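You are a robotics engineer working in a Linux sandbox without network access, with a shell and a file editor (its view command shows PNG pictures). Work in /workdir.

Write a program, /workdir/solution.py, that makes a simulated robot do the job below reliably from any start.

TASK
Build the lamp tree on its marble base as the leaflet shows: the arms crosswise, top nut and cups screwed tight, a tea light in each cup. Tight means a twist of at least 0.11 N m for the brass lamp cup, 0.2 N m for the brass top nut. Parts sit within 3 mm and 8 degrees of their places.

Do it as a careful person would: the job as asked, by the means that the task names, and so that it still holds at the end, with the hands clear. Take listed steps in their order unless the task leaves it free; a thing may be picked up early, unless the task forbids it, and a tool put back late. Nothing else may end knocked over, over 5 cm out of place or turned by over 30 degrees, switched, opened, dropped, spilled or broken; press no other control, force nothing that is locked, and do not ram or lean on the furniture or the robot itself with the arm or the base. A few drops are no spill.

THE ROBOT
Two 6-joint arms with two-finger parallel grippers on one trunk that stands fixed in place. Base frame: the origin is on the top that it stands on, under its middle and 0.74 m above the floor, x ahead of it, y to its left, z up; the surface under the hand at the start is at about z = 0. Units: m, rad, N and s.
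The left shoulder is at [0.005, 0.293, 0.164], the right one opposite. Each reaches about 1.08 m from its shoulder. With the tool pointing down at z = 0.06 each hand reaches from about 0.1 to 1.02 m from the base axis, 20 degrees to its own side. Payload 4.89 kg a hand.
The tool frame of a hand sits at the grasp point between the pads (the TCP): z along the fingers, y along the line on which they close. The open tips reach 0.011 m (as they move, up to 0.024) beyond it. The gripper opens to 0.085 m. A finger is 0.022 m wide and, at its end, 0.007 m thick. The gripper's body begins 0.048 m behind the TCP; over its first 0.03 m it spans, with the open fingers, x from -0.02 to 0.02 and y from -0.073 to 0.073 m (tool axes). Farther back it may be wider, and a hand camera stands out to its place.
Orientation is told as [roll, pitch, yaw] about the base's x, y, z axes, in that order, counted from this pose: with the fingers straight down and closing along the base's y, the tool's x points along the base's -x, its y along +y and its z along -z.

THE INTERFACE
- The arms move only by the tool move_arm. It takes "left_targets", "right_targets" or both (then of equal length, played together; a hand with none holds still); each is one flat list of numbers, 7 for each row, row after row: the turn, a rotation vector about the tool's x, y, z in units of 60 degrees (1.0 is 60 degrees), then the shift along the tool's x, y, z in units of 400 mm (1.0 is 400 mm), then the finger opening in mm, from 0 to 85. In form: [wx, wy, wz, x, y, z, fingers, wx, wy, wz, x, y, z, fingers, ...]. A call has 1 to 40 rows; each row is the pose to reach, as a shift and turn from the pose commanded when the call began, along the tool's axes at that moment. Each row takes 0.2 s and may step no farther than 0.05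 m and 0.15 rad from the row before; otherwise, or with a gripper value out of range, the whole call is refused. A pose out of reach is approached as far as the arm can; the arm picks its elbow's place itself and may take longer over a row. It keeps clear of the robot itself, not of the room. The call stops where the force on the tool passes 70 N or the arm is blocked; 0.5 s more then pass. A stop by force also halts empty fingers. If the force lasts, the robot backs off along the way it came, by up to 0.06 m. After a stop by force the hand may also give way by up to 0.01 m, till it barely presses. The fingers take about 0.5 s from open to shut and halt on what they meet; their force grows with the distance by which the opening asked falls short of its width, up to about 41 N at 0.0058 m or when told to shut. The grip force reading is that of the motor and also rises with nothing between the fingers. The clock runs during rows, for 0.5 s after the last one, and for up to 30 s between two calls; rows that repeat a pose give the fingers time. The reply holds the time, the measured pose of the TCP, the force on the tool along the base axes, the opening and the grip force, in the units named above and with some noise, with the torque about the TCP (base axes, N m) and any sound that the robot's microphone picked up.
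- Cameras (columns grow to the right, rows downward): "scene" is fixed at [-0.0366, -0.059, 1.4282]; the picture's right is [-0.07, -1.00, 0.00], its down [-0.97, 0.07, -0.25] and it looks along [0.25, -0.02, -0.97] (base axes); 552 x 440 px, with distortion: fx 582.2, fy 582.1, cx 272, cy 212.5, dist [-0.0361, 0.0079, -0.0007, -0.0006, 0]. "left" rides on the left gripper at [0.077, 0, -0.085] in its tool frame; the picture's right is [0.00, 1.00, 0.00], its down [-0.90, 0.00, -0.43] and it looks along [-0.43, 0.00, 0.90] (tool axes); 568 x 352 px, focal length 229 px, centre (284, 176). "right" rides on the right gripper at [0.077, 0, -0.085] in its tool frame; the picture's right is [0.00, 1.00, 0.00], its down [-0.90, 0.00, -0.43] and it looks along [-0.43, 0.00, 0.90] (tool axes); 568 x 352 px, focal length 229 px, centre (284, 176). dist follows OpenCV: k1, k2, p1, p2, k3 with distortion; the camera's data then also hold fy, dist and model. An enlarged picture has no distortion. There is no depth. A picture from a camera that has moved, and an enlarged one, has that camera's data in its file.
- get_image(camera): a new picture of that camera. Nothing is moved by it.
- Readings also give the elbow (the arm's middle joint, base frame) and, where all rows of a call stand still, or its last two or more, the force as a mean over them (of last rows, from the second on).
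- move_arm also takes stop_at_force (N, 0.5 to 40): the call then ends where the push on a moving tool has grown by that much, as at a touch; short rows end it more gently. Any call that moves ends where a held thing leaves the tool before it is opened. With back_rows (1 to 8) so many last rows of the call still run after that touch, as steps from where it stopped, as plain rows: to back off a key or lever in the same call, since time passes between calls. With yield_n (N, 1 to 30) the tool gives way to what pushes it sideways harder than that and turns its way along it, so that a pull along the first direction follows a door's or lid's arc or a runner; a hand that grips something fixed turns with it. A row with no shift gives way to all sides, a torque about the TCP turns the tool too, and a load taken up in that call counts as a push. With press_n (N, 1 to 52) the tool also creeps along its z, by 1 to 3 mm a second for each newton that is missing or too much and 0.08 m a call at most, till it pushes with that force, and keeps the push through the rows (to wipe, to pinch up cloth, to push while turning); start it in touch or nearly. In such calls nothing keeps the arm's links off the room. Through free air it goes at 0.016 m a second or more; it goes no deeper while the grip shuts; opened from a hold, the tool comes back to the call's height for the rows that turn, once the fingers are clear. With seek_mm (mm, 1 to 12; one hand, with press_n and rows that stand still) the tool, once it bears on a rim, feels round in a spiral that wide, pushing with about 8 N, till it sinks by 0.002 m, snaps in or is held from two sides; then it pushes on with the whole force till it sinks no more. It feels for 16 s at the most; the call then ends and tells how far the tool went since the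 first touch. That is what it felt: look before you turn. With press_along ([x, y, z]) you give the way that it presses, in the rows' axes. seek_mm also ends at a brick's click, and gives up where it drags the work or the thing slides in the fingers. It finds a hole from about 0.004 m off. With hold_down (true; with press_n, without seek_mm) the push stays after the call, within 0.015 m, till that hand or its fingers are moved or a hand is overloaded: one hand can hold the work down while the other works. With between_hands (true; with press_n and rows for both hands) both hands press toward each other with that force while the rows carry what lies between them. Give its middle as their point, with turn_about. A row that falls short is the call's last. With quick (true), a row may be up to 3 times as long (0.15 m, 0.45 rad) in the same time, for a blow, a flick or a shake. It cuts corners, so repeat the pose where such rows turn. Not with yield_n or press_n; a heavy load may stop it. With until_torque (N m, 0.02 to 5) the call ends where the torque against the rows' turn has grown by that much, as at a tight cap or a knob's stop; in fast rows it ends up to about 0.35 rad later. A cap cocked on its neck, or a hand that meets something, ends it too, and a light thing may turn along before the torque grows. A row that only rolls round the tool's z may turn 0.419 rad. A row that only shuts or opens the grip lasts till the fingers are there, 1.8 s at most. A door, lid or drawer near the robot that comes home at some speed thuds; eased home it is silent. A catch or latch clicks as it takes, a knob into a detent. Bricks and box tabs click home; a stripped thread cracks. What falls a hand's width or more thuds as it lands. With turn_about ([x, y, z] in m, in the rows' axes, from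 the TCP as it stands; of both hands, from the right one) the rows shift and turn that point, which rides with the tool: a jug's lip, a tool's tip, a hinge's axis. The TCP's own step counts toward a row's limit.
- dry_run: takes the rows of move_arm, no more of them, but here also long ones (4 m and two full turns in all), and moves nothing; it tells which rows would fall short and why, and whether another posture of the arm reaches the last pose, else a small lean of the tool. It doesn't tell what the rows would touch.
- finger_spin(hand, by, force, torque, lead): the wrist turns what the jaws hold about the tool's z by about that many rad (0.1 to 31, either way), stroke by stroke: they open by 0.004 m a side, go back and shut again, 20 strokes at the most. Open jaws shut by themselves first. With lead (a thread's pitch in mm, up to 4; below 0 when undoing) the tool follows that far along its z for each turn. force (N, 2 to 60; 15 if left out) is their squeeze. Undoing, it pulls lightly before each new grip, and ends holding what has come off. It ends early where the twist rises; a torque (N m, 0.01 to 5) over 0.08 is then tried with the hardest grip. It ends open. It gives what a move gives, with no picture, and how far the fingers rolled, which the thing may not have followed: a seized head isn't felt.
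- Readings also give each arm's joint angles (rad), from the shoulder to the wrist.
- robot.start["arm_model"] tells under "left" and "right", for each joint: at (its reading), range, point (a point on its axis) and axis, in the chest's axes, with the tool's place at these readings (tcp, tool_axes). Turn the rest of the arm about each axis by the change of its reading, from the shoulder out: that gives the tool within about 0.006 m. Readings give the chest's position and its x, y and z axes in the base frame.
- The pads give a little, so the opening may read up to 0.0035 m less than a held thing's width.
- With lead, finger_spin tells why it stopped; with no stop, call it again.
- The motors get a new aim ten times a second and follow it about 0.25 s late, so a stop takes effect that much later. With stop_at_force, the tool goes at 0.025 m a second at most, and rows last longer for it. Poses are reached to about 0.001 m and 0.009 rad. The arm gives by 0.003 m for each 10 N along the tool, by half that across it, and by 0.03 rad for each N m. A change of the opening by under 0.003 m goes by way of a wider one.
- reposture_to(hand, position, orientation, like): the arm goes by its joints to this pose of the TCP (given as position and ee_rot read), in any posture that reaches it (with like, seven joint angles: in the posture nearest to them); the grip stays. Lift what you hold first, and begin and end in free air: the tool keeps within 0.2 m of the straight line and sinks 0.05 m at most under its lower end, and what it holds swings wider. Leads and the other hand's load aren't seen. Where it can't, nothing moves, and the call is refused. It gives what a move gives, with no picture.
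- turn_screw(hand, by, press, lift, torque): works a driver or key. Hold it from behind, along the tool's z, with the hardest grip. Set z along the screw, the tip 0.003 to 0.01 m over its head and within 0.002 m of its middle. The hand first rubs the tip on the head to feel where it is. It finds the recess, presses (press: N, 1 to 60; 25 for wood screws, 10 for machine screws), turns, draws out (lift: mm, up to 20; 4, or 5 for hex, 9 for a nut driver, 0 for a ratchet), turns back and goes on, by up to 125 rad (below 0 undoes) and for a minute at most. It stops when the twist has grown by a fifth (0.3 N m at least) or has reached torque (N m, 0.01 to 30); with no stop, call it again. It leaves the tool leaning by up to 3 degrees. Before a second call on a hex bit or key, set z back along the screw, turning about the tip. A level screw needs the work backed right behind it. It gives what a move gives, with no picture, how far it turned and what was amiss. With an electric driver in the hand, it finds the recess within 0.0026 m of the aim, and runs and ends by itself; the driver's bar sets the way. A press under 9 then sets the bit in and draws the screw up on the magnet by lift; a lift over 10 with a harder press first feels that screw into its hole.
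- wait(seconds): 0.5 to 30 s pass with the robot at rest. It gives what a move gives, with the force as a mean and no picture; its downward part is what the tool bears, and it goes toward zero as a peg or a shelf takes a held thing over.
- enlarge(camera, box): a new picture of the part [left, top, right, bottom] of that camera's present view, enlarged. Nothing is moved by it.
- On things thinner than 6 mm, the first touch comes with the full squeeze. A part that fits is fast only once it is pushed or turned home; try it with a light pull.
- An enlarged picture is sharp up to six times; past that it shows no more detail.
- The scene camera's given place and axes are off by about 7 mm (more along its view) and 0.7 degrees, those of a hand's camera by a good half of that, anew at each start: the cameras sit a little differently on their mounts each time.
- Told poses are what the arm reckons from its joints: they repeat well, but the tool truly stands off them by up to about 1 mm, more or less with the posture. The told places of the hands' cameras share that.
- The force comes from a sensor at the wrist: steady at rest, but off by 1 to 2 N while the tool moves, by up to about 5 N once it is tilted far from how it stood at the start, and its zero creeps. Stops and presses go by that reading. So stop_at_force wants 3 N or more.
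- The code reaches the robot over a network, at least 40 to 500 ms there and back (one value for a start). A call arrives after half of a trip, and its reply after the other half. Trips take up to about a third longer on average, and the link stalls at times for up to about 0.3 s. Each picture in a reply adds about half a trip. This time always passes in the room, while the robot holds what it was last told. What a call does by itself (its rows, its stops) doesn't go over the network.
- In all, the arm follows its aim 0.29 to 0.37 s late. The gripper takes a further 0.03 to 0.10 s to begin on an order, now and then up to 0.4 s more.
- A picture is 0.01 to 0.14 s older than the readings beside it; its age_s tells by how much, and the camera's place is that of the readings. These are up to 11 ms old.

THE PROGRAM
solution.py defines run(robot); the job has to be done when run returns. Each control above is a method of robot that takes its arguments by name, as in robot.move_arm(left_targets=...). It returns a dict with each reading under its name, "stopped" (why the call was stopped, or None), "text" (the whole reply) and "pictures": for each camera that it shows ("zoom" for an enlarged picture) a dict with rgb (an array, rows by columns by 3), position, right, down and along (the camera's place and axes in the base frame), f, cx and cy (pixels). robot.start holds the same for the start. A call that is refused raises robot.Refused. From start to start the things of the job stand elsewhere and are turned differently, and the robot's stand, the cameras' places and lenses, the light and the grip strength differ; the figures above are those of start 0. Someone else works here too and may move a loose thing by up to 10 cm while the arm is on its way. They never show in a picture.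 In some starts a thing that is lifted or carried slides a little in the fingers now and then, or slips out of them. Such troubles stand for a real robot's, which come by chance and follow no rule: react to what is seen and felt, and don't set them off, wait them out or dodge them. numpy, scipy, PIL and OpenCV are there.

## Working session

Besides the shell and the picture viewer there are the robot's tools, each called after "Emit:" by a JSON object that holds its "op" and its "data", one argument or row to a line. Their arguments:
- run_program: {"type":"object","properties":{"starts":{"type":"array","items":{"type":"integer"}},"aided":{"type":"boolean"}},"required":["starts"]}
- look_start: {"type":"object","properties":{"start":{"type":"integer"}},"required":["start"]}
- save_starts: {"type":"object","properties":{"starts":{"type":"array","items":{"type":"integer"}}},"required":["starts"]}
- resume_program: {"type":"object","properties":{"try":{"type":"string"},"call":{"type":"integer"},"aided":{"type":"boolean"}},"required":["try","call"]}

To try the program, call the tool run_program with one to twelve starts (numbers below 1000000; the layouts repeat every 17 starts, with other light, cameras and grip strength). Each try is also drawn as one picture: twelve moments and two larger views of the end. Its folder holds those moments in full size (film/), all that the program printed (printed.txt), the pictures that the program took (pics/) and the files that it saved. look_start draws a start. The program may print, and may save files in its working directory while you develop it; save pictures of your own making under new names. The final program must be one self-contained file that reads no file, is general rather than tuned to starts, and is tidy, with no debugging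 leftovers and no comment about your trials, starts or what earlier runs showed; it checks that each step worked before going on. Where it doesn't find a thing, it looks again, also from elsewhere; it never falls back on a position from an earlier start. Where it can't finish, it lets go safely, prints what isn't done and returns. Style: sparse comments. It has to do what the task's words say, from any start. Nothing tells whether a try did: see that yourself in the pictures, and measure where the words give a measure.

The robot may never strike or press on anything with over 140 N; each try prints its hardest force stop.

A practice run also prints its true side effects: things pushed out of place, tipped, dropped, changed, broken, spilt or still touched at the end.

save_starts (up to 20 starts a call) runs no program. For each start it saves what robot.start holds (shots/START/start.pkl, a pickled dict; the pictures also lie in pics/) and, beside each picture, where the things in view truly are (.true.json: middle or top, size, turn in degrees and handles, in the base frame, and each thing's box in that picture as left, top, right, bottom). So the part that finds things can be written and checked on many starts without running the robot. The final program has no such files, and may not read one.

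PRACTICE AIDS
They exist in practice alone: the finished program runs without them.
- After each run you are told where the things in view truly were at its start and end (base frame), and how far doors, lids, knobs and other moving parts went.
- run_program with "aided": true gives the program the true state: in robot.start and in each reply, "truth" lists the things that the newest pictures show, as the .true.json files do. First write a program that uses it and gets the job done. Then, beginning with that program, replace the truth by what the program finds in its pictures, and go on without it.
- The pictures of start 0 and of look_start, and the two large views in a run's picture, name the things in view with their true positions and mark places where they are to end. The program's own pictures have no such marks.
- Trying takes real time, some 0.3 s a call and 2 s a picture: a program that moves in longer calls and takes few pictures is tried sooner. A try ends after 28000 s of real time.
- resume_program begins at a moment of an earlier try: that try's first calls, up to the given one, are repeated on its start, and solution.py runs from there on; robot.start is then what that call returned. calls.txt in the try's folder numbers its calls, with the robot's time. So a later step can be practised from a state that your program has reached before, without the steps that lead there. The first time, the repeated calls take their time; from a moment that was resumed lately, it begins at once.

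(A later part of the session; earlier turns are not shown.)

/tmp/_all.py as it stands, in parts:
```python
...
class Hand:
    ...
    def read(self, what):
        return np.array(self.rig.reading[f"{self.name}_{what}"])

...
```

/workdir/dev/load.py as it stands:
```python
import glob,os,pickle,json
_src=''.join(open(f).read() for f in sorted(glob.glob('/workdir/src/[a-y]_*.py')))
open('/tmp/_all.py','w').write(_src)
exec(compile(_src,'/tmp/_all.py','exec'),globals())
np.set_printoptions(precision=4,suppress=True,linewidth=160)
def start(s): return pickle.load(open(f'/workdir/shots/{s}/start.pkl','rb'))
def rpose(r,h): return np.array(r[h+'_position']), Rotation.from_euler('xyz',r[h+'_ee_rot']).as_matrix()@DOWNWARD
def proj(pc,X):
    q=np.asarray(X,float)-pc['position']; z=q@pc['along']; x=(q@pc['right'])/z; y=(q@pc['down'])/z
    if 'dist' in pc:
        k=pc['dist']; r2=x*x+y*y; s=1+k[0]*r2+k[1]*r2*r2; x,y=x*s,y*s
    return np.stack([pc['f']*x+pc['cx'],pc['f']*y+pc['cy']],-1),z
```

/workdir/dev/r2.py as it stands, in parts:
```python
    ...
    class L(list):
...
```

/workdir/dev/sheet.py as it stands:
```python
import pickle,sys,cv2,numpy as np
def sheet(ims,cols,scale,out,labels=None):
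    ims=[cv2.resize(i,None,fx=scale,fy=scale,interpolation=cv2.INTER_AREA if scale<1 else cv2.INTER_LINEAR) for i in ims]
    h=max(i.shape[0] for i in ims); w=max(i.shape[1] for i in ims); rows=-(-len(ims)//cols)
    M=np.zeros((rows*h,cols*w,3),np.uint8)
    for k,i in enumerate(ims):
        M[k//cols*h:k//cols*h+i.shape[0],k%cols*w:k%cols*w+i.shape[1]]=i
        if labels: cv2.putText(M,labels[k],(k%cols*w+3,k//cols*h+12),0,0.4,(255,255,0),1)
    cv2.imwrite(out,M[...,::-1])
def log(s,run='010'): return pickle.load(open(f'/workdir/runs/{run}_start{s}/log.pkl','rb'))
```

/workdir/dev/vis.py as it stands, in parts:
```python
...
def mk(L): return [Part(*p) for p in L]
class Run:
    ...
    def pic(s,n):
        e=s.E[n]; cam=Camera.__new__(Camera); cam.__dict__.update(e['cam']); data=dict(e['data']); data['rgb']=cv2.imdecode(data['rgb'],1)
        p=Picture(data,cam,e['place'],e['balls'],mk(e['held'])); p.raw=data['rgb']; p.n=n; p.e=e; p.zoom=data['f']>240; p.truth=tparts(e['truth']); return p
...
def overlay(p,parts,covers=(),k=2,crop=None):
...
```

Emit:
{"op": "run_program", "data": {
  "starts": [46,47,48,49,50,51,52,53,54,55,56,57]
}}

```text
start 46: the program ran to its end; ended at 2471 s after 1387 calls; force stops 0; side effects: none; picture: runs/035_start46/film.png
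truly, at the start (base frame, m): marble lamp base middle [0.295, -0.286, 0.084], turned -94.0 degrees; long lamp arm middle [0.534, -0.032, 0.012], turned 4.0 degrees; tea light middle [0.313, -0.424, 0.009], turned -112.0 degrees; tea light middle [0.321, -0.682, 0.009], turned -107.0 degrees; green bead middle [0.463, -0.219, 0.028], turned -161.0 degrees; short lamp arm middle [0.334, -0.114, 0.012], turned 70.0 degrees; tea light middle [0.474, -0.361, 0.009], turned -90.0 degrees; tea light middle [0.338, -0.605, 0.009], turned -11.0 degrees; brass lamp cup middle [0.152, -0.636, 0.012], turned -99.0 degrees; brass lamp cup middle [0.175, -0.717, 0.012], turned -23.0 degrees; brass lamp cup middle [0.24, -0.496, 0.012], turned -48.0 degrees; brass lamp cup middle [0.362, -0.535, 0.012], turned -65.0 degrees; brass top nut middle [0.254, -0.095, 0.023], turned 28.0 degrees; lamp tree leaflet middle [0.635, -0.3, 0.133], turned -90.0 degrees; painted pine box middle [0.423, 0.2, 0.013], turned -88.0 degrees; red pot middle [0.323, 0.155, 0.009], turned -90.0 degrees
truly, at the end (base frame, m): marble lamp base middle [0.293, -0.287, 0.084], turned -95.0 degrees; red bead middle [0.293, -0.287, 0.052], turned -129.0 degrees; long lamp arm middle [0.293, -0.287, 0.083], turned 82.0 degrees; tea light middle [0.361, -0.298, 0.178], turned -114.0 degrees; tea light middle [0.307, -0.189, 0.109], turned -71.0 degrees; green bead middle [0.293, -0.288, 0.114], turned -165.0 degrees; short lamp arm middle [0.293, -0.287, 0.153], turned 171.0 degrees; tea light middle [0.279, -0.387, 0.109], turned -89.0 degrees; tea light middle [0.227, -0.277, 0.178], turned -37.0 degrees; brass lamp cup middle [0.279, -0.386, 0.099], turned -86.0 degrees; brass lamp cup middle [0.308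, -0.188, 0.099], turned 172.0 degrees; brass lamp cup middle [0.226, -0.277, 0.168], turned -3.0 degrees; brass lamp cup middle [0.361, -0.298, 0.168], turned -126.0 degrees; brass top nut middle [0.293, -0.287, 0.18], turned 10.0 degrees
truly, parts that move: painted swivel lid turns from 0 (shut) to 135 (open) degrees: 130 at the start, 130 to 130 on the way, 130 at the end
the fingers missed the tea light; trying again
The lamp tree is finished.
clock 2470.5

start 47: the program ran to its end; ended at 2029 s after 1171 calls; force stops 0; side effects: none; picture: runs/035_start47/film.png
truly, at the start (base frame, m): marble lamp base middle [0.269, 0.032, 0.084], turned -116.0 degrees; red bead middle [0.316, 0.165, 0.02], turned 3.0 degrees; long lamp arm middle [0.472, 0.158, 0.012], turned -100.0 degrees; tea light middle [0.422, -0.122, 0.009], turned 45.0 degrees; tea light middle [0.282, -0.363, 0.009], turned 129.0 degrees; green bead middle [0.318, 0.242, 0.028], turned -18.0 degrees; short lamp arm middle [0.391, 0.329, 0.012], turned 166.0 degrees; tea light middle [0.143, -0.302, 0.009], turned -127.0 degrees; tea light middle [0.495, -0.113, 0.009], turned -175.0 degrees; brass lamp cup middle [0.192, -0.155, 0.012], turned -129.0 degrees; brass lamp cup middle [0.467, -0.008, 0.012], turned -176.0 degrees; brass lamp cup middle [0.446, -0.199, 0.012], turned -3.0 degrees; brass lamp cup middle [0.573, -0.296, 0.012], turned -127.0 degrees; brass top nut middle [0.554, 0.248, 0.023], turned 91.0 degrees; lamp tree leaflet middle [0.635, 0.0, 0.133], turned -90.0 degrees; painted pine box middle [0.423, 0.5, 0.013], turned -88.0 degrees
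truly, at the end (base frame, m): marble lamp base middle [0.268, 0.033, 0.084], turned -117.0 degrees; red bead middle [0.267, 0.032, 0.052], turned 0.0 degrees; long lamp arm middle [0.268, 0.033, 0.083], turned -121.0 degrees; tea light middle [0.217, -0.053, 0.109], turned 34.0 degrees; tea light middle [0.326, -0.003, 0.178], turned 114.0 degrees; green bead middle [0.268, 0.033, 0.114], turned -23.0 degrees; short lamp arm middle [0.268, 0.033, 0.153], turned 149.0 degrees; tea light middle [0.21, 0.068, 0.178], turned -153.0 degrees; tea light middle [0.32, 0.119, 0.109], turned -174.0 degrees; brass lamp cup middle [0.21, 0.068, 0.168], turned -20.0 degrees; brass lamp cup middle [0.32, 0.118, 0.099], turned 85.0 degrees; brass lamp cup middle [0.216, -0.053, 0.099], turned 62.0 degrees; brass lamp cup middle [0.326, -0.003, 0.168], turned 163.0 degrees; brass top nut middle [0.268, 0.033, 0.18], turned 67.0 degrees
truly, parts that move: painted swivel lid turns from 0 (shut) to 135 (open) degrees: 130 at the start, 130 to 130 on the way, 130 at the end
the cup slipped out of the fingers; trying again
The lamp tree is finished.
clock 2029.3

start 48: the program ran to its end; ended at 1800 s after 1168 calls; force stops 0; side effects: none; picture: runs/035_start48/film.png
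truly, at the start (base frame, m): marble lamp base middle [0.322, -0.063, 0.084], turned 30.0 degrees; red bead middle [0.166, 0.022, 0.02], turned 10.0 degrees; long lamp arm middle [0.454, 0.208, 0.012], turned -88.0 degrees; tea light middle [0.393, -0.266, 0.009], turned -167.0 degrees; tea light middle [0.469, -0.365, 0.009], turned 174.0 degrees; green bead middle [0.176, 0.324, 0.028], turned -59.0 degrees; short lamp arm middle [0.36, 0.174, 0.012], turned -97.0 degrees; tea light middle [0.156, -0.19, 0.009], turned -61.0 degrees; tea light middle [0.471, -0.034, 0.009], turned -2.0 degrees; brass lamp cup middle [0.267, 0.069, 0.012], turned -83.0 degrees; brass lamp cup middle [0.19, -0.118, 0.012], turned 11.0 degrees; brass lamp cup middle [0.463, -0.21, 0.012], turned 30.0 degrees; brass lamp cup middle [0.242, -0.424, 0.012], turned -55.0 degrees; brass top nut middle [0.181, 0.193, 0.023], turned -3.0 degrees; lamp tree leaflet middle [0.63, -0.043, 0.133], turned -90.0 degrees
truly, at the end (base frame, m): marble lamp base middle [0.321, -0.062, 0.084], turned 30.0 degrees; red bead middle [0.322, -0.061, 0.052], turned 8.0 degrees; long lamp arm middle [0.321, -0.062, 0.083], turned -154.0 degrees; tea light middle [0.231, -0.105, 0.109], turned -167.0 degrees; tea light middle [0.411, -0.019, 0.109], turned 166.0 degrees; green bead middle [0.321, -0.062, 0.114], turned -63.0 degrees; short lamp arm middle [0.321, -0.062, 0.153], turned -65.0 degrees; tea light middle [0.292, -0.001, 0.178], turned -84.0 degrees; tea light middle [0.35, -0.123, 0.178], turned -2.0 degrees; brass lamp cup middle [0.231, -0.106, 0.099], turned 21.0 degrees; brass lamp cup middle [0.292, -0.001, 0.168], turned 131.0 degrees; brass lamp cup middle [0.411, -0.018, 0.099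], turned 179.0 degrees; brass lamp cup middle [0.35, -0.123, 0.168], turned -139.0 degrees; brass top nut middle [0.321, -0.062, 0.18], turned -28.0 degrees
truly, parts that move: painted swivel lid turns from 0 (shut) to 135 (open) degrees: 130 at the start, 130 to 130 on the way, 130 at the end
the left hand met something on its way down; trying again
The lamp tree is finished.
clock 1799.6

start 49: the program ran to its end; ended at 2056 s after 1152 calls; force stops 0; side effects: none; picture: runs/035_start49/film.png
truly, at the start (base frame, m): marble lamp base middle [0.264, 0.091, 0.084], turned -70.0 degrees; red bead middle [0.117, 0.196, 0.02], turned -72.0 degrees; long lamp arm middle [0.442, 0.318, 0.012], turned 92.0 degrees; tea light middle [0.563, -0.347, 0.009], turned 78.0 degrees; tea light middle [0.487, -0.187, 0.009], turned 75.0 degrees; green bead middle [0.322, 0.381, 0.028], turned 106.0 degrees; short lamp arm middle [0.322, 0.305, 0.012], turned 167.0 degrees; tea light middle [0.26, -0.1, 0.009], turned 156.0 degrees; tea light middle [0.354, -0.147, 0.009], turned 155.0 degrees; brass lamp cup middle [0.327, -0.295, 0.012], turned 50.0 degrees; brass lamp cup middle [0.2, -0.321, 0.012], turned 129.0 degrees; brass lamp cup middle [0.348, -0.042, 0.012], turned -71.0 degrees; brass lamp cup middle [0.377, -0.218, 0.012], turned -107.0 degrees; brass top nut middle [0.387, 0.218, 0.023], turned 178.0 degrees; lamp tree leaflet middle [0.635, 0.0, 0.133], turned -90.0 degrees
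truly, at the end (base frame, m): marble lamp base middle [0.264, 0.092, 0.084], turned -74.0 degrees; red bead middle [0.264, 0.092, 0.052], turned -78.0 degrees; long lamp arm middle [0.264, 0.092, 0.083], turned 103.0 degrees; tea light middle [0.198, 0.078, 0.178], turned 78.0 degrees; tea light middle [0.242, 0.19, 0.109], turned 164.0 degrees; green bead middle [0.264, 0.092, 0.114], turned 98.0 degrees; short lamp arm middle [0.264, 0.092, 0.153], turned -168.0 degrees; tea light middle [0.331, 0.106, 0.178], turned 156.0 degrees; tea light middle [0.285, -0.006, 0.109], turned 155.0 degrees; brass lamp cup middle [0.286, -0.006, 0.099], turned 124.0 degrees; brass lamp cup middle [0.197, 0.078, 0.168], turned 93.0 degrees; brass lamp cup middle [0.241, 0.189, 0.099], turned -140.0 degrees; brass lamp cup middle [0.33, 0.106, 0.168], turned -63.0 degrees; brass top nut middle [0.264, 0.092, 0.18], turned 128.0 degrees
The lamp tree is finished.
clock 2056.2

start 50: the program ran to its end; ended at 372 s after 232 calls; force stops 0; side effects: none; picture: runs/035_start50/film.png
truly, at the start (base frame, m): marble lamp base middle [0.408, -0.034, 0.084], turned 38.0 degrees; red bead middle [0.334, 0.314, 0.02], turned -119.0 degrees; long lamp arm middle [0.472, 0.314, 0.012], turned 53.0 degrees; tea light middle [0.326, -0.304, 0.009], turned -48.0 degrees; tea light middle [0.448, -0.375, 0.009], turned 32.0 degrees; green bead middle [0.213, 0.303, 0.028], turned 26.0 degrees; short lamp arm middle [0.192, 0.029, 0.012], turned -169.0 degrees; tea light middle [0.123, -0.248, 0.009], turned -91.0 degrees; tea light middle [0.276, -0.066, 0.009], turned -29.0 degrees; brass lamp cup middle [0.537, -0.268, 0.012], turned 80.0 degrees;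 brass lamp cup middle [0.287, -0.225, 0.012], turned -15.0 degrees; brass lamp cup middle [0.409, -0.255, 0.012], turned 28.0 degrees; brass lamp cup middle [0.257, -0.366, 0.012], turned 0.0 degrees; brass top nut middle [0.5, 0.12, 0.023], turned -39.0 degrees; lamp tree leaflet middle [0.633, -0.014, 0.133], turned -90.0 degrees
truly, at the end (base frame, m): marble lamp base middle [0.408, -0.034, 0.084], turned 38.0 degrees; red bead middle [0.334, 0.314, 0.02], turned -119.0 degrees; long lamp arm middle [0.472, 0.314, 0.012], turned 53.0 degrees; tea light middle [0.326, -0.304, 0.009], turned -48.0 degrees; tea light middle [0.448, -0.375, 0.009], turned 32.0 degrees; green bead middle [0.213, 0.303, 0.028], turned 26.0 degrees; short lamp arm middle [0.192, 0.029, 0.012], turned -169.0 degrees; tea light middle [0.123, -0.248, 0.009], turned -91.0 degrees; tea light middle [0.276, -0.066, 0.009], turned -29.0 degrees; brass lamp cup middle [0.537, -0.268, 0.012], turned 80.0 degrees; brass lamp cup middle [0.287, -0.225, 0.012], turned -15.0 degrees; brass lamp cup middle [0.409, -0.255, 0.012], turned 28.0 degrees; brass lamp cup middle [0.257, -0.366, 0.012], turned 0.0 degrees; brass top nut middle [0.5, 0.12, 0.023], turned -39.0 degrees
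the right camera could not be calibrated; trying again
the right camera could not be calibrated; trying again
Giving up: the right camera could not be calibrated. Not done: 1 x red bead, 1 x long arm, 1 x green bead, 1 x short arm, 1 x top nut, 4 x cup, 4 x tea light.
clock 371.8

start 51: the program ran to its end; ended at 1853 s after 1181 calls; force stops 0; side effects: none; picture: runs/035_start51/film.png
truly, at the start (base frame, m): marble lamp base middle [0.24, 0.041, 0.084], turned 9.0 degrees; red bead middle [0.455, -0.113, 0.02], turned -78.0 degrees; long lamp arm middle [0.466, 0.266, 0.012], turned -96.0 degrees; tea light middle [0.325, -0.443, 0.009], turned -79.0 degrees; tea light middle [0.291, -0.11, 0.009], turned -174.0 degrees; green bead middle [0.407, 0.076, 0.028], turned 136.0 degrees; short lamp arm middle [0.33, 0.224, 0.012], turned 8.0 degrees; tea light middle [0.531, -0.337, 0.009], turned 42.0 degrees; tea light middle [0.413, -0.194, 0.009], turned 24.0 degrees; brass lamp cup middle [0.408, -0.399, 0.012], turned 79.0 degrees; brass lamp cup middle [0.273, -0.2, 0.012], turned 55.0 degrees; brass lamp cup middle [0.297, -0.286, 0.012], turned 93.0 degrees; brass lamp cup middle [0.404, -0.026, 0.012], turned 145.0 degrees; brass top nut middle [0.493, 0.067, 0.023], turned -28.0 degrees; lamp tree leaflet middle [0.635, 0.0, 0.133], turned -90.0 degrees
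truly, at the end (base frame, m): marble lamp base middle [0.239, 0.04, 0.084], turned 8.0 degrees; red bead middle [0.239, 0.04, 0.052], turned -80.0 degrees; long lamp arm middle [0.239, 0.04, 0.083], turned -85.0 degrees; tea light middle [0.171, 0.036, 0.178], turned -87.0 degrees; tea light middle [0.307, 0.046, 0.178], turned -174.0 degrees; green bead middle [0.239, 0.04, 0.114], turned 124.0 degrees; short lamp arm middle [0.239, 0.04, 0.153], turned 4.0 degrees; tea light middle [0.229, 0.14, 0.109], turned 42.0 degrees; tea light middle [0.248, -0.059, 0.109], turned 24.0 degrees; brass lamp cup middle [0.171, 0.035, 0.168], turned 17.0 degrees; brass lamp cup middle [0.307, 0.045, 0.168], turned 63.0 degrees; brass lamp cup middle [0.248, -0.059, 0.099], turned 156.0 degrees; brass lamp cup middle [0.23, 0.14, 0.099], turned 76.0 degrees; brass top nut middle [0.239, 0.04, 0.18], turned -170.0 degrees
the fingers missed the cup; trying again
The lamp tree is finished.
clock 1852.6

start 52: the program ran to its end; ended at 1957 s after 1205 calls; force stops 0; side effects: none; picture: runs/035_start52/film.png
truly, at the start (base frame, m): marble lamp base middle [0.301, -0.02, 0.084], turned -96.0 degrees; red bead middle [0.139, 0.029, 0.02], turned -112.0 degrees; long lamp arm middle [0.453, 0.25, 0.012], turned -76.0 degrees; tea light middle [0.232, -0.402, 0.009], turned 67.0 degrees; tea light middle [0.445, -0.087, 0.009], turned -162.0 degrees; green bead middle [0.351, 0.141, 0.028], turned -21.0 degrees; short lamp arm middle [0.266, 0.233, 0.012], turned -110.0 degrees; tea light middle [0.457, -0.187, 0.009], turned 4.0 degrees; tea light middle [0.255, -0.308, 0.009], turned 85.0 degrees; brass lamp cup middle [0.337, -0.152,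 0.012], turned -27.0 degrees; brass lamp cup middle [0.35, -0.228, 0.012], turned 75.0 degrees; brass lamp cup middle [0.099, -0.145, 0.012], turned -132.0 degrees; brass lamp cup middle [0.18, -0.188, 0.012], turned -25.0 degrees; brass top nut middle [0.228, 0.092, 0.023], turned 157.0 degrees; lamp tree leaflet middle [0.626, -0.002, 0.133], turned -89.0 degrees
truly, at the end (base frame, m): marble lamp base middle [0.3, -0.02, 0.084], turned -96.0 degrees; red bead middle [0.301, -0.021, 0.052], turned -114.0 degrees; long lamp arm middle [0.3, -0.02, 0.083], turned -99.0 degrees; tea light middle [0.233, -0.009, 0.178], turned 66.0 degrees; tea light middle [0.284, -0.119, 0.109], turned -162.0 degrees; green bead middle [0.3, -0.02, 0.114], turned -25.0 degrees; short lamp arm middle [0.3, -0.02, 0.153], turned 170.0 degrees; tea light middle [0.316, 0.078, 0.109], turned 11.0 degrees; tea light middle [0.368, -0.032, 0.178], turned 84.0 degrees; brass lamp cup middle [0.316, 0.079, 0.099], turned -57.0 degrees; brass lamp cup middle [0.284, -0.119, 0.099], turned 178.0 degrees; brass lamp cup middle [0.233, -0.009, 0.168], turned 168.0 degrees; brass lamp cup middle [0.367, -0.032, 0.168], turned -10.0 degrees; brass top nut middle [0.3, -0.02, 0.18], turned 141.0 degrees
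The lamp tree is finished.
clock 1957.2

start 53: the program ran to its end; ended at 1995 s after 1218 calls; force stops 0; side effects: none; picture: runs/035_start53/film.png
truly, at the start (base frame, m): marble lamp base middle [0.325, 0.099, 0.084], turned 84.0 degrees; red bead middle [0.226, 0.249, 0.02], turned -152.0 degrees; long lamp arm middle [0.484, 0.169, 0.012], turned 80.0 degrees; tea light middle [0.411, -0.132, 0.009], turned 49.0 degrees; tea light middle [0.206, -0.375, 0.009], turned -154.0 degrees; green bead middle [0.161, 0.115, 0.028], turned 15.0 degrees; short lamp arm middle [0.406, 0.379, 0.012], turned 6.0 degrees; tea light middle [0.463, -0.353, 0.009], turned 35.0 degrees; tea light middle [0.355, -0.012, 0.009], turned -17.0 degrees; brass lamp cup middle [0.251, -0.287, 0.012], turned -111.0 degrees; brass lamp cup middle [0.263, -0.033, 0.012], turned 146.0 degrees; brass lamp cup middle [0.314, -0.146, 0.012], turned 90.0 degrees; brass lamp cup middle [0.42, -0.215, 0.012], turned -95.0 degrees; brass top nut middle [0.306, 0.223, 0.023], turned 140.0 degrees; lamp tree leaflet middle [0.634, 0.001, 0.133], turned -90.0 degrees; painted pine box middle [0.423, 0.5, 0.013], turned -88.0 degrees
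truly, at the end (base frame, m): marble lamp base middle [0.324, 0.099, 0.084], turned 84.0 degrees; red bead middle [0.324, 0.098, 0.052], turned -154.0 degrees; long lamp arm middle [0.324, 0.099, 0.083], turned 81.0 degrees; tea light middle [0.308, 0.0, 0.109], turned 50.0 degrees; tea light middle [0.391, 0.087, 0.178], turned -154.0 degrees; green bead middle [0.324, 0.098, 0.114], turned 11.0 degrees; short lamp arm middle [0.324, 0.099, 0.153], turned -11.0 degrees; tea light middle [0.34, 0.198, 0.109], turned 57.0 degrees; tea light middle [0.257, 0.111, 0.178], turned -9.0 degrees; brass lamp cup middle [0.391, 0.087, 0.168], turned -149.0 degrees; brass lamp cup middle [0.257, 0.111, 0.168], turned -86.0 degrees; brass lamp cup middle [0.308, 0.0, 0.099], turned 164.0 degrees; brass lamp cup middle [0.34, 0.198, 0.099], turned 38.0 degrees; brass top nut middle [0.324, 0.099, 0.18], turned -105.0 degrees
The lamp tree is finished.
clock 1995.0

start 54: the program ran to its end; ended at 1642 s after 1153 calls; force stops 0; side effects: none; picture: runs/035_start54/film.png
truly, at the start (base frame, m): marble lamp base middle [0.37, -0.012, 0.084], turned -85.0 degrees; long lamp arm middle [0.449, 0.276, 0.012], turned -83.0 degrees; tea light middle [0.21, -0.029, 0.009], turned -54.0 degrees; tea light middle [0.449, -0.219, 0.009], turned -62.0 degrees; green bead middle [0.139, 0.147, 0.028], turned 142.0 degrees; short lamp arm middle [0.323, 0.312, 0.012], turned -109.0 degrees; tea light middle [0.434, -0.127, 0.009], turned -2.0 degrees; tea light middle [0.087, -0.266, 0.009], turned -129.0 degrees; brass lamp cup middle [0.242, -0.169, 0.012], turned -104.0 degrees; brass lamp cup middle [0.337, -0.139, 0.012], turned 40.0 degrees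; brass lamp cup middle [0.303, -0.337, 0.012], turned 154.0 degrees; brass lamp cup middle [0.487, 0.004, 0.012], turned 17.0 degrees; brass top nut middle [0.312, 0.107, 0.023], turned 44.0 degrees; lamp tree leaflet middle [0.635, 0.0, 0.133], turned -90.0 degrees
truly, at the end (base frame, m): marble lamp base middle [0.369, -0.012, 0.084], turned -84.0 degrees; red bead middle [0.37, -0.012, 0.052], turned 77.0 degrees; long lamp arm middle [0.369, -0.012, 0.083], turned 2.0 degrees; tea light middle [0.371, -0.08, 0.178], turned -54.0 degrees; tea light middle [0.27, -0.015, 0.109], turned -62.0 degrees; green bead middle [0.37, -0.012, 0.114], turned 138.0 degrees; short lamp arm middle [0.369, -0.012, 0.153], turned -89.0 degrees; tea light middle [0.47, -0.009, 0.109], turned 28.0 degrees; tea light middle [0.368, 0.056, 0.178], turned -125.0 degrees; brass lamp cup middle [0.469, -0.009, 0.099], turned 147.0 degrees; brass lamp cup middle [0.371, -0.08, 0.168], turned -147.0 degrees; brass lamp cup middle [0.269, -0.015, 0.099], turned 168.0 degrees; brass lamp cup middle [0.368, 0.056, 0.168], turned -74.0 degrees; brass top nut middle [0.369, -0.012, 0.18], turned 150.0 degrees
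the cup slipped out of the fingers; trying again
The lamp tree is finished.
clock 1641.7

start 55: the program ran to its end; ended at 2115 s after 1374 calls; force stops 0; side effects: none; picture: runs/035_start55/film.png
truly, at the start (base frame, m): marble lamp base middle [0.183, -0.039, 0.084], turned 167.0 degrees; red bead middle [0.392, 0.095, 0.02], turned 93.0 degrees; long lamp arm middle [0.479, 0.16, 0.012], turned -87.0 degrees; tea light middle [0.316, -0.261, 0.009], turned -171.0 degrees; tea light middle [0.137, -0.247, 0.009], turned -142.0 degrees; green bead middle [0.244, 0.153, 0.028], turned -100.0 degrees; short lamp arm middle [0.363, 0.243, 0.012], turned -98.0 degrees; tea light middle [0.303, -0.096, 0.009], turned 42.0 degrees; tea light middle [0.415, -0.28, 0.009], turned 95.0 degrees; brass lamp cup middle [0.4, -0.06, 0.012], turned 95.0 degrees; brass lamp cup middle [0.598, -0.292, 0.012], turned 68.0 degrees; brass lamp cup middle [0.321, 0.025, 0.012], turned 86.0 degrees; brass lamp cup middle [0.348, -0.366, 0.012], turned 141.0 degrees; brass top nut middle [0.121, 0.16, 0.023], turned 27.0 degrees; lamp tree leaflet middle [0.635, 0.0, 0.133], turned -90.0 degrees
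truly, at the end (base frame, m): marble lamp base middle [0.181, -0.04, 0.084], turned 169.0 degrees; red bead middle [0.181, -0.04, 0.052], turned 92.0 degrees; long lamp arm middle [0.181, -0.04, 0.083], turned -105.0 degrees; tea light middle [0.154, -0.137, 0.109], turned 107.0 degrees; tea light middle [0.116, -0.022, 0.178], turned -142.0 degrees; green bead middle [0.181, -0.04, 0.114], turned -102.0 degrees; short lamp arm middle [0.181, -0.04, 0.153], turned -15.0 degrees; tea light middle [0.248, -0.059, 0.178], turned 41.0 degrees; tea light middle [0.208, 0.057, 0.109], turned 110.0 degrees; brass lamp cup middle [0.207, 0.056, 0.099], turned 126.0 degrees; brass lamp cup middle [0.247, -0.058, 0.168], turned -1.0 degrees; brass lamp cup middle [0.155, -0.137, 0.099], turned 48.0 degrees; brass lamp cup middle [0.116, -0.022, 0.168], turned 119.0 degrees; brass top nut middle [0.181, -0.04, 0.18], turned 116.0 degrees
The lamp tree is finished.
clock 2114.8

start 56: the program ran to its end; ended at 1886 s after 1091 calls; force stops 0; side effects: none; picture: runs/035_start56/film.png
truly, at the start (base frame, m): marble lamp base middle [0.278, 0.026, 0.084], turned 91.0 degrees; red bead middle [0.146, 0.096, 0.02], turned 6.0 degrees; long lamp arm middle [0.447, 0.188, 0.012], turned 98.0 degrees; tea light middle [0.082, -0.095, 0.009], turned -25.0 degrees; tea light middle [0.18, -0.236, 0.009], turned -104.0 degrees; green bead middle [0.397, -0.072, 0.028], turned 120.0 degrees; short lamp arm middle [0.36, 0.243, 0.012], turned 87.0 degrees; tea light middle [0.449, -0.288, 0.009], turned 37.0 degrees; tea light middle [0.228, -0.125, 0.009], turned 81.0 degrees; brass lamp cup middle [0.368, -0.286, 0.012], turned 166.0 degrees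; brass lamp cup middle [0.595, -0.338, 0.012], turned -69.0 degrees; brass lamp cup middle [0.351, -0.149, 0.012], turned 129.0 degrees; brass lamp cup middle [0.254, -0.209, 0.012], turned -81.0 degrees; brass top nut middle [0.294, 0.297, 0.023], turned -116.0 degrees; lamp tree leaflet middle [0.632, -0.001, 0.133], turned -89.0 degrees
truly, at the end (base frame, m): marble lamp base middle [0.278, 0.026, 0.084], turned 91.0 degrees; red bead middle [0.277, 0.027, 0.052], turned 4.0 degrees; long lamp arm middle [0.278, 0.026, 0.083], turned 87.0 degrees; tea light middle [0.346, 0.023, 0.178], turned -24.0 degrees; tea light middle [0.21, 0.03, 0.178], turned -103.0 degrees; green bead middle [0.278, 0.027, 0.114], turned 117.0 degrees; short lamp arm middle [0.278, 0.026, 0.153], turned -3.0 degrees; tea light middle [0.273, -0.074, 0.109], turned 38.0 degrees; tea light middle [0.282, 0.126, 0.109], turned 80.0 degrees; brass lamp cup middle [0.273, -0.073, 0.099], turned -178.0 degrees; brass lamp cup middle [0.346, 0.023, 0.168], turned -100.0 degrees; brass lamp cup middle [0.282, 0.126, 0.099], turned -96.0 degrees; brass lamp cup middle [0.21, 0.03, 0.168], turned -80.0 degrees; brass top nut middle [0.278, 0.026, 0.18], turned -143.0 degrees
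The lamp tree is finished.
clock 1885.6

start 57: the program ran to its end; ended at 1645 s after 1145 calls; force stops 0; side effects: none; picture: runs/035_start57/film.png
truly, at the start (base frame, m): marble lamp base middle [0.347, 0.045, 0.084], turned 76.0 degrees; red bead middle [0.331, -0.115, 0.02], turned -108.0 degrees; long lamp arm middle [0.418, 0.307, 0.012], turned 92.0 degrees; tea light middle [0.337, -0.359, 0.009], turned -117.0 degrees; tea light middle [0.215, -0.102, 0.009], turned -43.0 degrees; green bead middle [0.193, 0.254, 0.028], turned 68.0 degrees; short lamp arm middle [0.329, 0.237, 0.012], turned 67.0 degrees; tea light middle [0.137, -0.197, 0.009], turned 172.0 degrees; tea light middle [0.357, -0.217, 0.009], turned 124.0 degrees; brass lamp cup middle [0.222, -0.182, 0.012], turned 165.0 degrees; brass lamp cup middle [0.221, -0.35, 0.012], turned 61.0 degrees; brass lamp cup middle [0.201, 0.106, 0.012], turned -144.0 degrees; brass lamp cup middle [0.276, -0.259, 0.012], turned 147.0 degrees; brass top nut middle [0.222, 0.168, 0.023], turned 90.0 degrees; lamp tree leaflet middle [0.585, 0.0, 0.133], turned -90.0 degrees
truly, at the end (base frame, m): marble lamp base middle [0.346, 0.045, 0.084], turned 76.0 degrees; red bead middle [0.346, 0.045, 0.052], turned -105.0 degrees; long lamp arm middle [0.346, 0.045, 0.083], turned 73.0 degrees; tea light middle [0.411, 0.025, 0.178], turned -117.0 degrees; tea light middle [0.317, -0.05, 0.109], turned -27.0 degrees; green bead middle [0.347, 0.046, 0.114], turned 64.0 degrees; short lamp arm middle [0.346, 0.045, 0.153], turned -18.0 degrees; tea light middle [0.282, 0.067, 0.178], turned -176.0 degrees; tea light middle [0.376, 0.141, 0.109], turned 138.0 degrees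; brass lamp cup middle [0.411, 0.024, 0.168], turned 172.0 degrees; brass lamp cup middle [0.282, 0.066, 0.168], turned 1.0 degrees; brass lamp cup middle [0.376, 0.141, 0.099], turned 141.0 degrees; brass lamp cup middle [0.317, -0.05, 0.099], turned -154.0 degrees; brass top nut middle [0.346, 0.045, 0.18], turned 31.0 degrees
the fingers missed the tea light; trying again
The lamp tree is finished.
clock 1645.3
```

```bash
cd /workdir; grep -v "T after" runs/035_start50/trace.txt | head -48 | cut -c1-170; cat > /tmp/v4.py <<'EOF'
exec(open('/workdir/dev/vis.py').read())
R=Run('035_start50'); ims=[];L=[]
for n in list(R.E)[:9]:
    p=R.pic(n); F=p.e['fits']
    fs=[f for e in R.E.values() for f in e['fits'] if f['pics']==[n]]
    ims.append(overlay(p,mk(fs[-1]['after']),k=1) if fs else p.raw); L.append(str(n))
sheet(ims,3,1,'/tmp/v4.png',L)
EOF
python /tmp/v4.py
```

```text
[   5.8 c5 p2]   fit basex1 pics[2] sup 0.71 at [ 0.4042 -0.0348  0.    ] moved [ 7.5 -7.2  0. ] no truth 0.1s
[  11.6 c9 p3] calibrate right
[  11.6 c9 p3] search  [ 0.4042 -0.0348  0.    ]
[  29.6 c20 p6]   fit basex1 pics[4] sup 0.43 at [ 0.4161 -0.0299  0.0012] moved [11.9  4.9  1.2] no truth 0.1s
[  29.6 c20 p6]   fit basex1 pics[4] sup 0.89 at [ 0.4172 -0.0307  0.0006] moved [ 1.1 -0.8 -0.6] no truth 0.1s
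[  29.6 c20 p6]   fit basex1 pics[5] sup 0.48 at [ 0.4042 -0.0294  0.0003] moved [0.1 5.4 0.3] no truth 0.1s
[  29.6 c20 p6]   fit basex1 pics[5] sup 0.84 at [ 0.4033 -0.028   0.001 ] moved [-1.   1.4  0.7] no truth 0.1s
[  29.6 c20 p6]   fit basex1 pics[6] sup 0.60 at [ 0.4074 -0.0413  0.0017] moved [ 3.2 -6.5  1.7] no truth 0.1s
[  29.6 c20 p6]   fit basex1 pics[6] sup 0.89 at [ 0.4067 -0.0417  0.0007] moved [-0.7 -0.4 -1. ] no truth 0.1s
[  29.6 c20 p6]   fit basex1 pics[4, 5, 6] sup 0.57 at [ 0.4094 -0.0338 -0.    ] moved [ 0.  0. -0.] no truth 0.1s
[  29.6 c20 p6] search  [ 0.4094 -0.0338 -0.    ]
[  36.2 c24 p8]   fit basex1 pics[8] sup 0.53 at [ 0.4039 -0.0271  0.    ] moved [ 0.9 -1.7  0. ] no truth 0.1s
[  55.9 c36 p11]   fit basex1 pics[9] sup 0.42 at [ 0.4161 -0.0302  0.0017] moved [12.2 -3.   1.7] no truth 0.2s
[  55.9 c36 p11]   fit basex1 pics[9] sup 0.91 at [ 0.4174 -0.0307  0.001 ] moved [ 1.3 -0.5 -0.7] no truth 0.1s
[  55.9 c36 p11]   fit basex1 pics[10] sup 0.48 at [ 0.4042 -0.0291 -0.0018] moved [ 0.4 -1.9 -1.8] no truth 0.1s
[  55.9 c36 p11]   fit basex1 pics[10] sup 0.86 at [ 0.4034 -0.0278  0.0005] moved [-0.9  1.3  2.3] no truth 0.1s
[  55.9 c36 p11]   fit basex1 pics[11] sup 0.56 at [ 0.4071 -0.0416  0.0012] moved [  3.2 -14.5   1.2] no truth 0.1s
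[  55.9 c36 p11]   fit basex1 pics[11] sup 0.88 at [ 0.4065 -0.0421  0.0006] moved [-0.6 -0.4 -0.6] no truth 0.1s
[  55.9 c36 p11]   fit basex1 pics[9, 10, 11] sup 0.67 at [ 0.4094 -0.0338  0.    ] moved [-0.  0.  0.] no truth 0.1s
[  55.9 c36 p11] search  [ 0.4094 -0.0338  0.    ]
[  62.5 c40 p13]   fit basex1 pics[13] sup 0.49 at [ 0.4038 -0.0273  0.    ] moved [-0.2 -1.4  0. ] no truth 0.1s
[  62.5 c41 p14]   fit basex1 pics[14] sup 0.49 at [ 0.4038 -0.0273  0.    ] moved [-5.6  6.6  0. ] no truth 0.1s
[  82.4 c53 p17]   fit basex1 pics[15] sup 0.42 at [ 0.4166 -0.0301  0.0021] moved [12.7 -2.8  2.1] no truth 0.1s
[  82.4 c53 p17]   fit basex1 pics[15] sup 0.90 at [ 0.4178 -0.031   0.0009] moved [ 1.3 -0.9 -1.2] no truth 0.1s
[  82.4 c53 p17]   fit basex1 pics[16] sup 0.47 at [ 0.4038 -0.0283 -0.0021] moved [-0.  -1.1 -2.1] no truth 0.1s
[  82.4 c53 p17]   fit basex1 pics[16] sup 0.87 at [ 0.4033 -0.0274  0.0008] moved [-0.5  0.9  2.9] no truth 0.1s
[  82.4 c53 p17]   fit basex1 pics[17] sup 0.56 at [ 0.4068 -0.0417  0.0011] moved [  3.  -14.5   1.1] no truth 0.1s
[  82.4 c53 p17]   fit basex1 pics[17] sup 0.89 at [ 0.4061 -0.0423  0.0006] moved [-0.8 -0.5 -0.5] no truth 0.1s
[  82.4 c53 p17]   fit basex1 pics[15, 16, 17] sup 0.55 at [ 0.4094 -0.0339 -0.    ] moved [-0.  0. -0.] no truth 0.1s
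[  82.4 c53 p17] search  [ 0.4094 -0.0339 -0.    ]
[  89.8 c58 p19]   fit basex1 pics[19] sup 0.50 at [ 0.4039 -0.0268  0.    ] moved [-0.1  0.   0. ] no truth 0.1s
[  89.8 c59 p20]   fit basex1 pics[20] sup 0.51 at [ 0.4039 -0.0269  0.    ] moved [-5.5  7.   0. ] no truth 0.2s
[ 108.8 c70 p23]   fit basex1 pics[21] sup 0.42 at [ 0.4169 -0.0297  0.0004] moved [13.  -2.9  0.4] no truth 0.1s
[ 108.8 c70 p23]   fit basex1 pics[21] sup 0.89 at [ 0.4182 -0.0307  0.0009] moved [ 1.3 -1.   0.6] no truth 0.1s
[ 108.8 c70 p23]   fit basex1 pics[22] sup 0.46 at [ 0.4038 -0.0283 -0.0028] moved [-0.1 -1.4 -2.8] no truth 0.1s
[ 108.8 c70 p23]   fit basex1 pics[22] sup 0.86 at [ 0.4032 -0.0272  0.0008] moved [-0.7  1.1  3.6] no truth 0.1s
[ 108.8 c70 p23]   fit basex1 pics[23] sup 0.58 at [ 0.4068 -0.0417  0.0014] moved [  2.9 -14.9   1.4] no truth 0.1s
[ 108.8 c70 p23]   fit basex1 pics[23] sup 0.88 at [ 0.406  -0.0423  0.0008] moved [-0.8 -0.5 -0.6] no truth 0.1s
[ 108.8 c70 p23]   fit basex1 pics[21, 22, 23] sup 0.54 at [ 0.4095 -0.0337 -0.    ] moved [-0.  0. -0.] no truth 0.1s
[ 108.8 c70 p23] TROUBLE the right camera could not be calibrated ['<lambda>', 'survey', 'g', 'calibrate'] [('left', array([0.329 , 0.4794, 0.5507, 0.    , 0.002 ]), 0.08
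[ 114.9 c75 p26]   fit basex1 pics[26] sup 0.71 at [ 0.4044 -0.0246 -0.    ] moved [ 6.   3.6 -0. ] no truth 0.1s
[ 121.2 c80 p27] calibrate left
[ 121.2 c80 p27] search  [ 0.4044 -0.0246 -0.    ]
[ 137.4 c89 p30]   fit basex1 pics[28] sup 0.82 at [ 0.4103 -0.0287 -0.0003] moved [ 5.9 -4.1 -0.3] no truth 0.1s
[ 137.4 c89 p30]   fit basex1 pics[28] sup 0.92 at [ 0.4104 -0.0286 -0.0001] moved [0.1 0.1 0.2] no truth 0.1s
[ 137.4 c89 p30]   fit basex1 pics[29] sup 0.78 at [ 0.4031 -0.0343  0.0002] moved [-1.3 -9.7  0.2] no truth 0.1s
[ 137.4 c89 p30]   fit basex1 pics[29] sup 0.88 at [ 0.4029 -0.0345 -0.0001] moved [-0.2 -0.2 -0.3] no truth 0.1s
[ 137.4 c89 p30]   fit basex1 pics[30] sup 0.76 at [ 0.4112 -0.0391 -0.0002] moved [  6.8 -14.6  -0.2] no truth 0.1s
```

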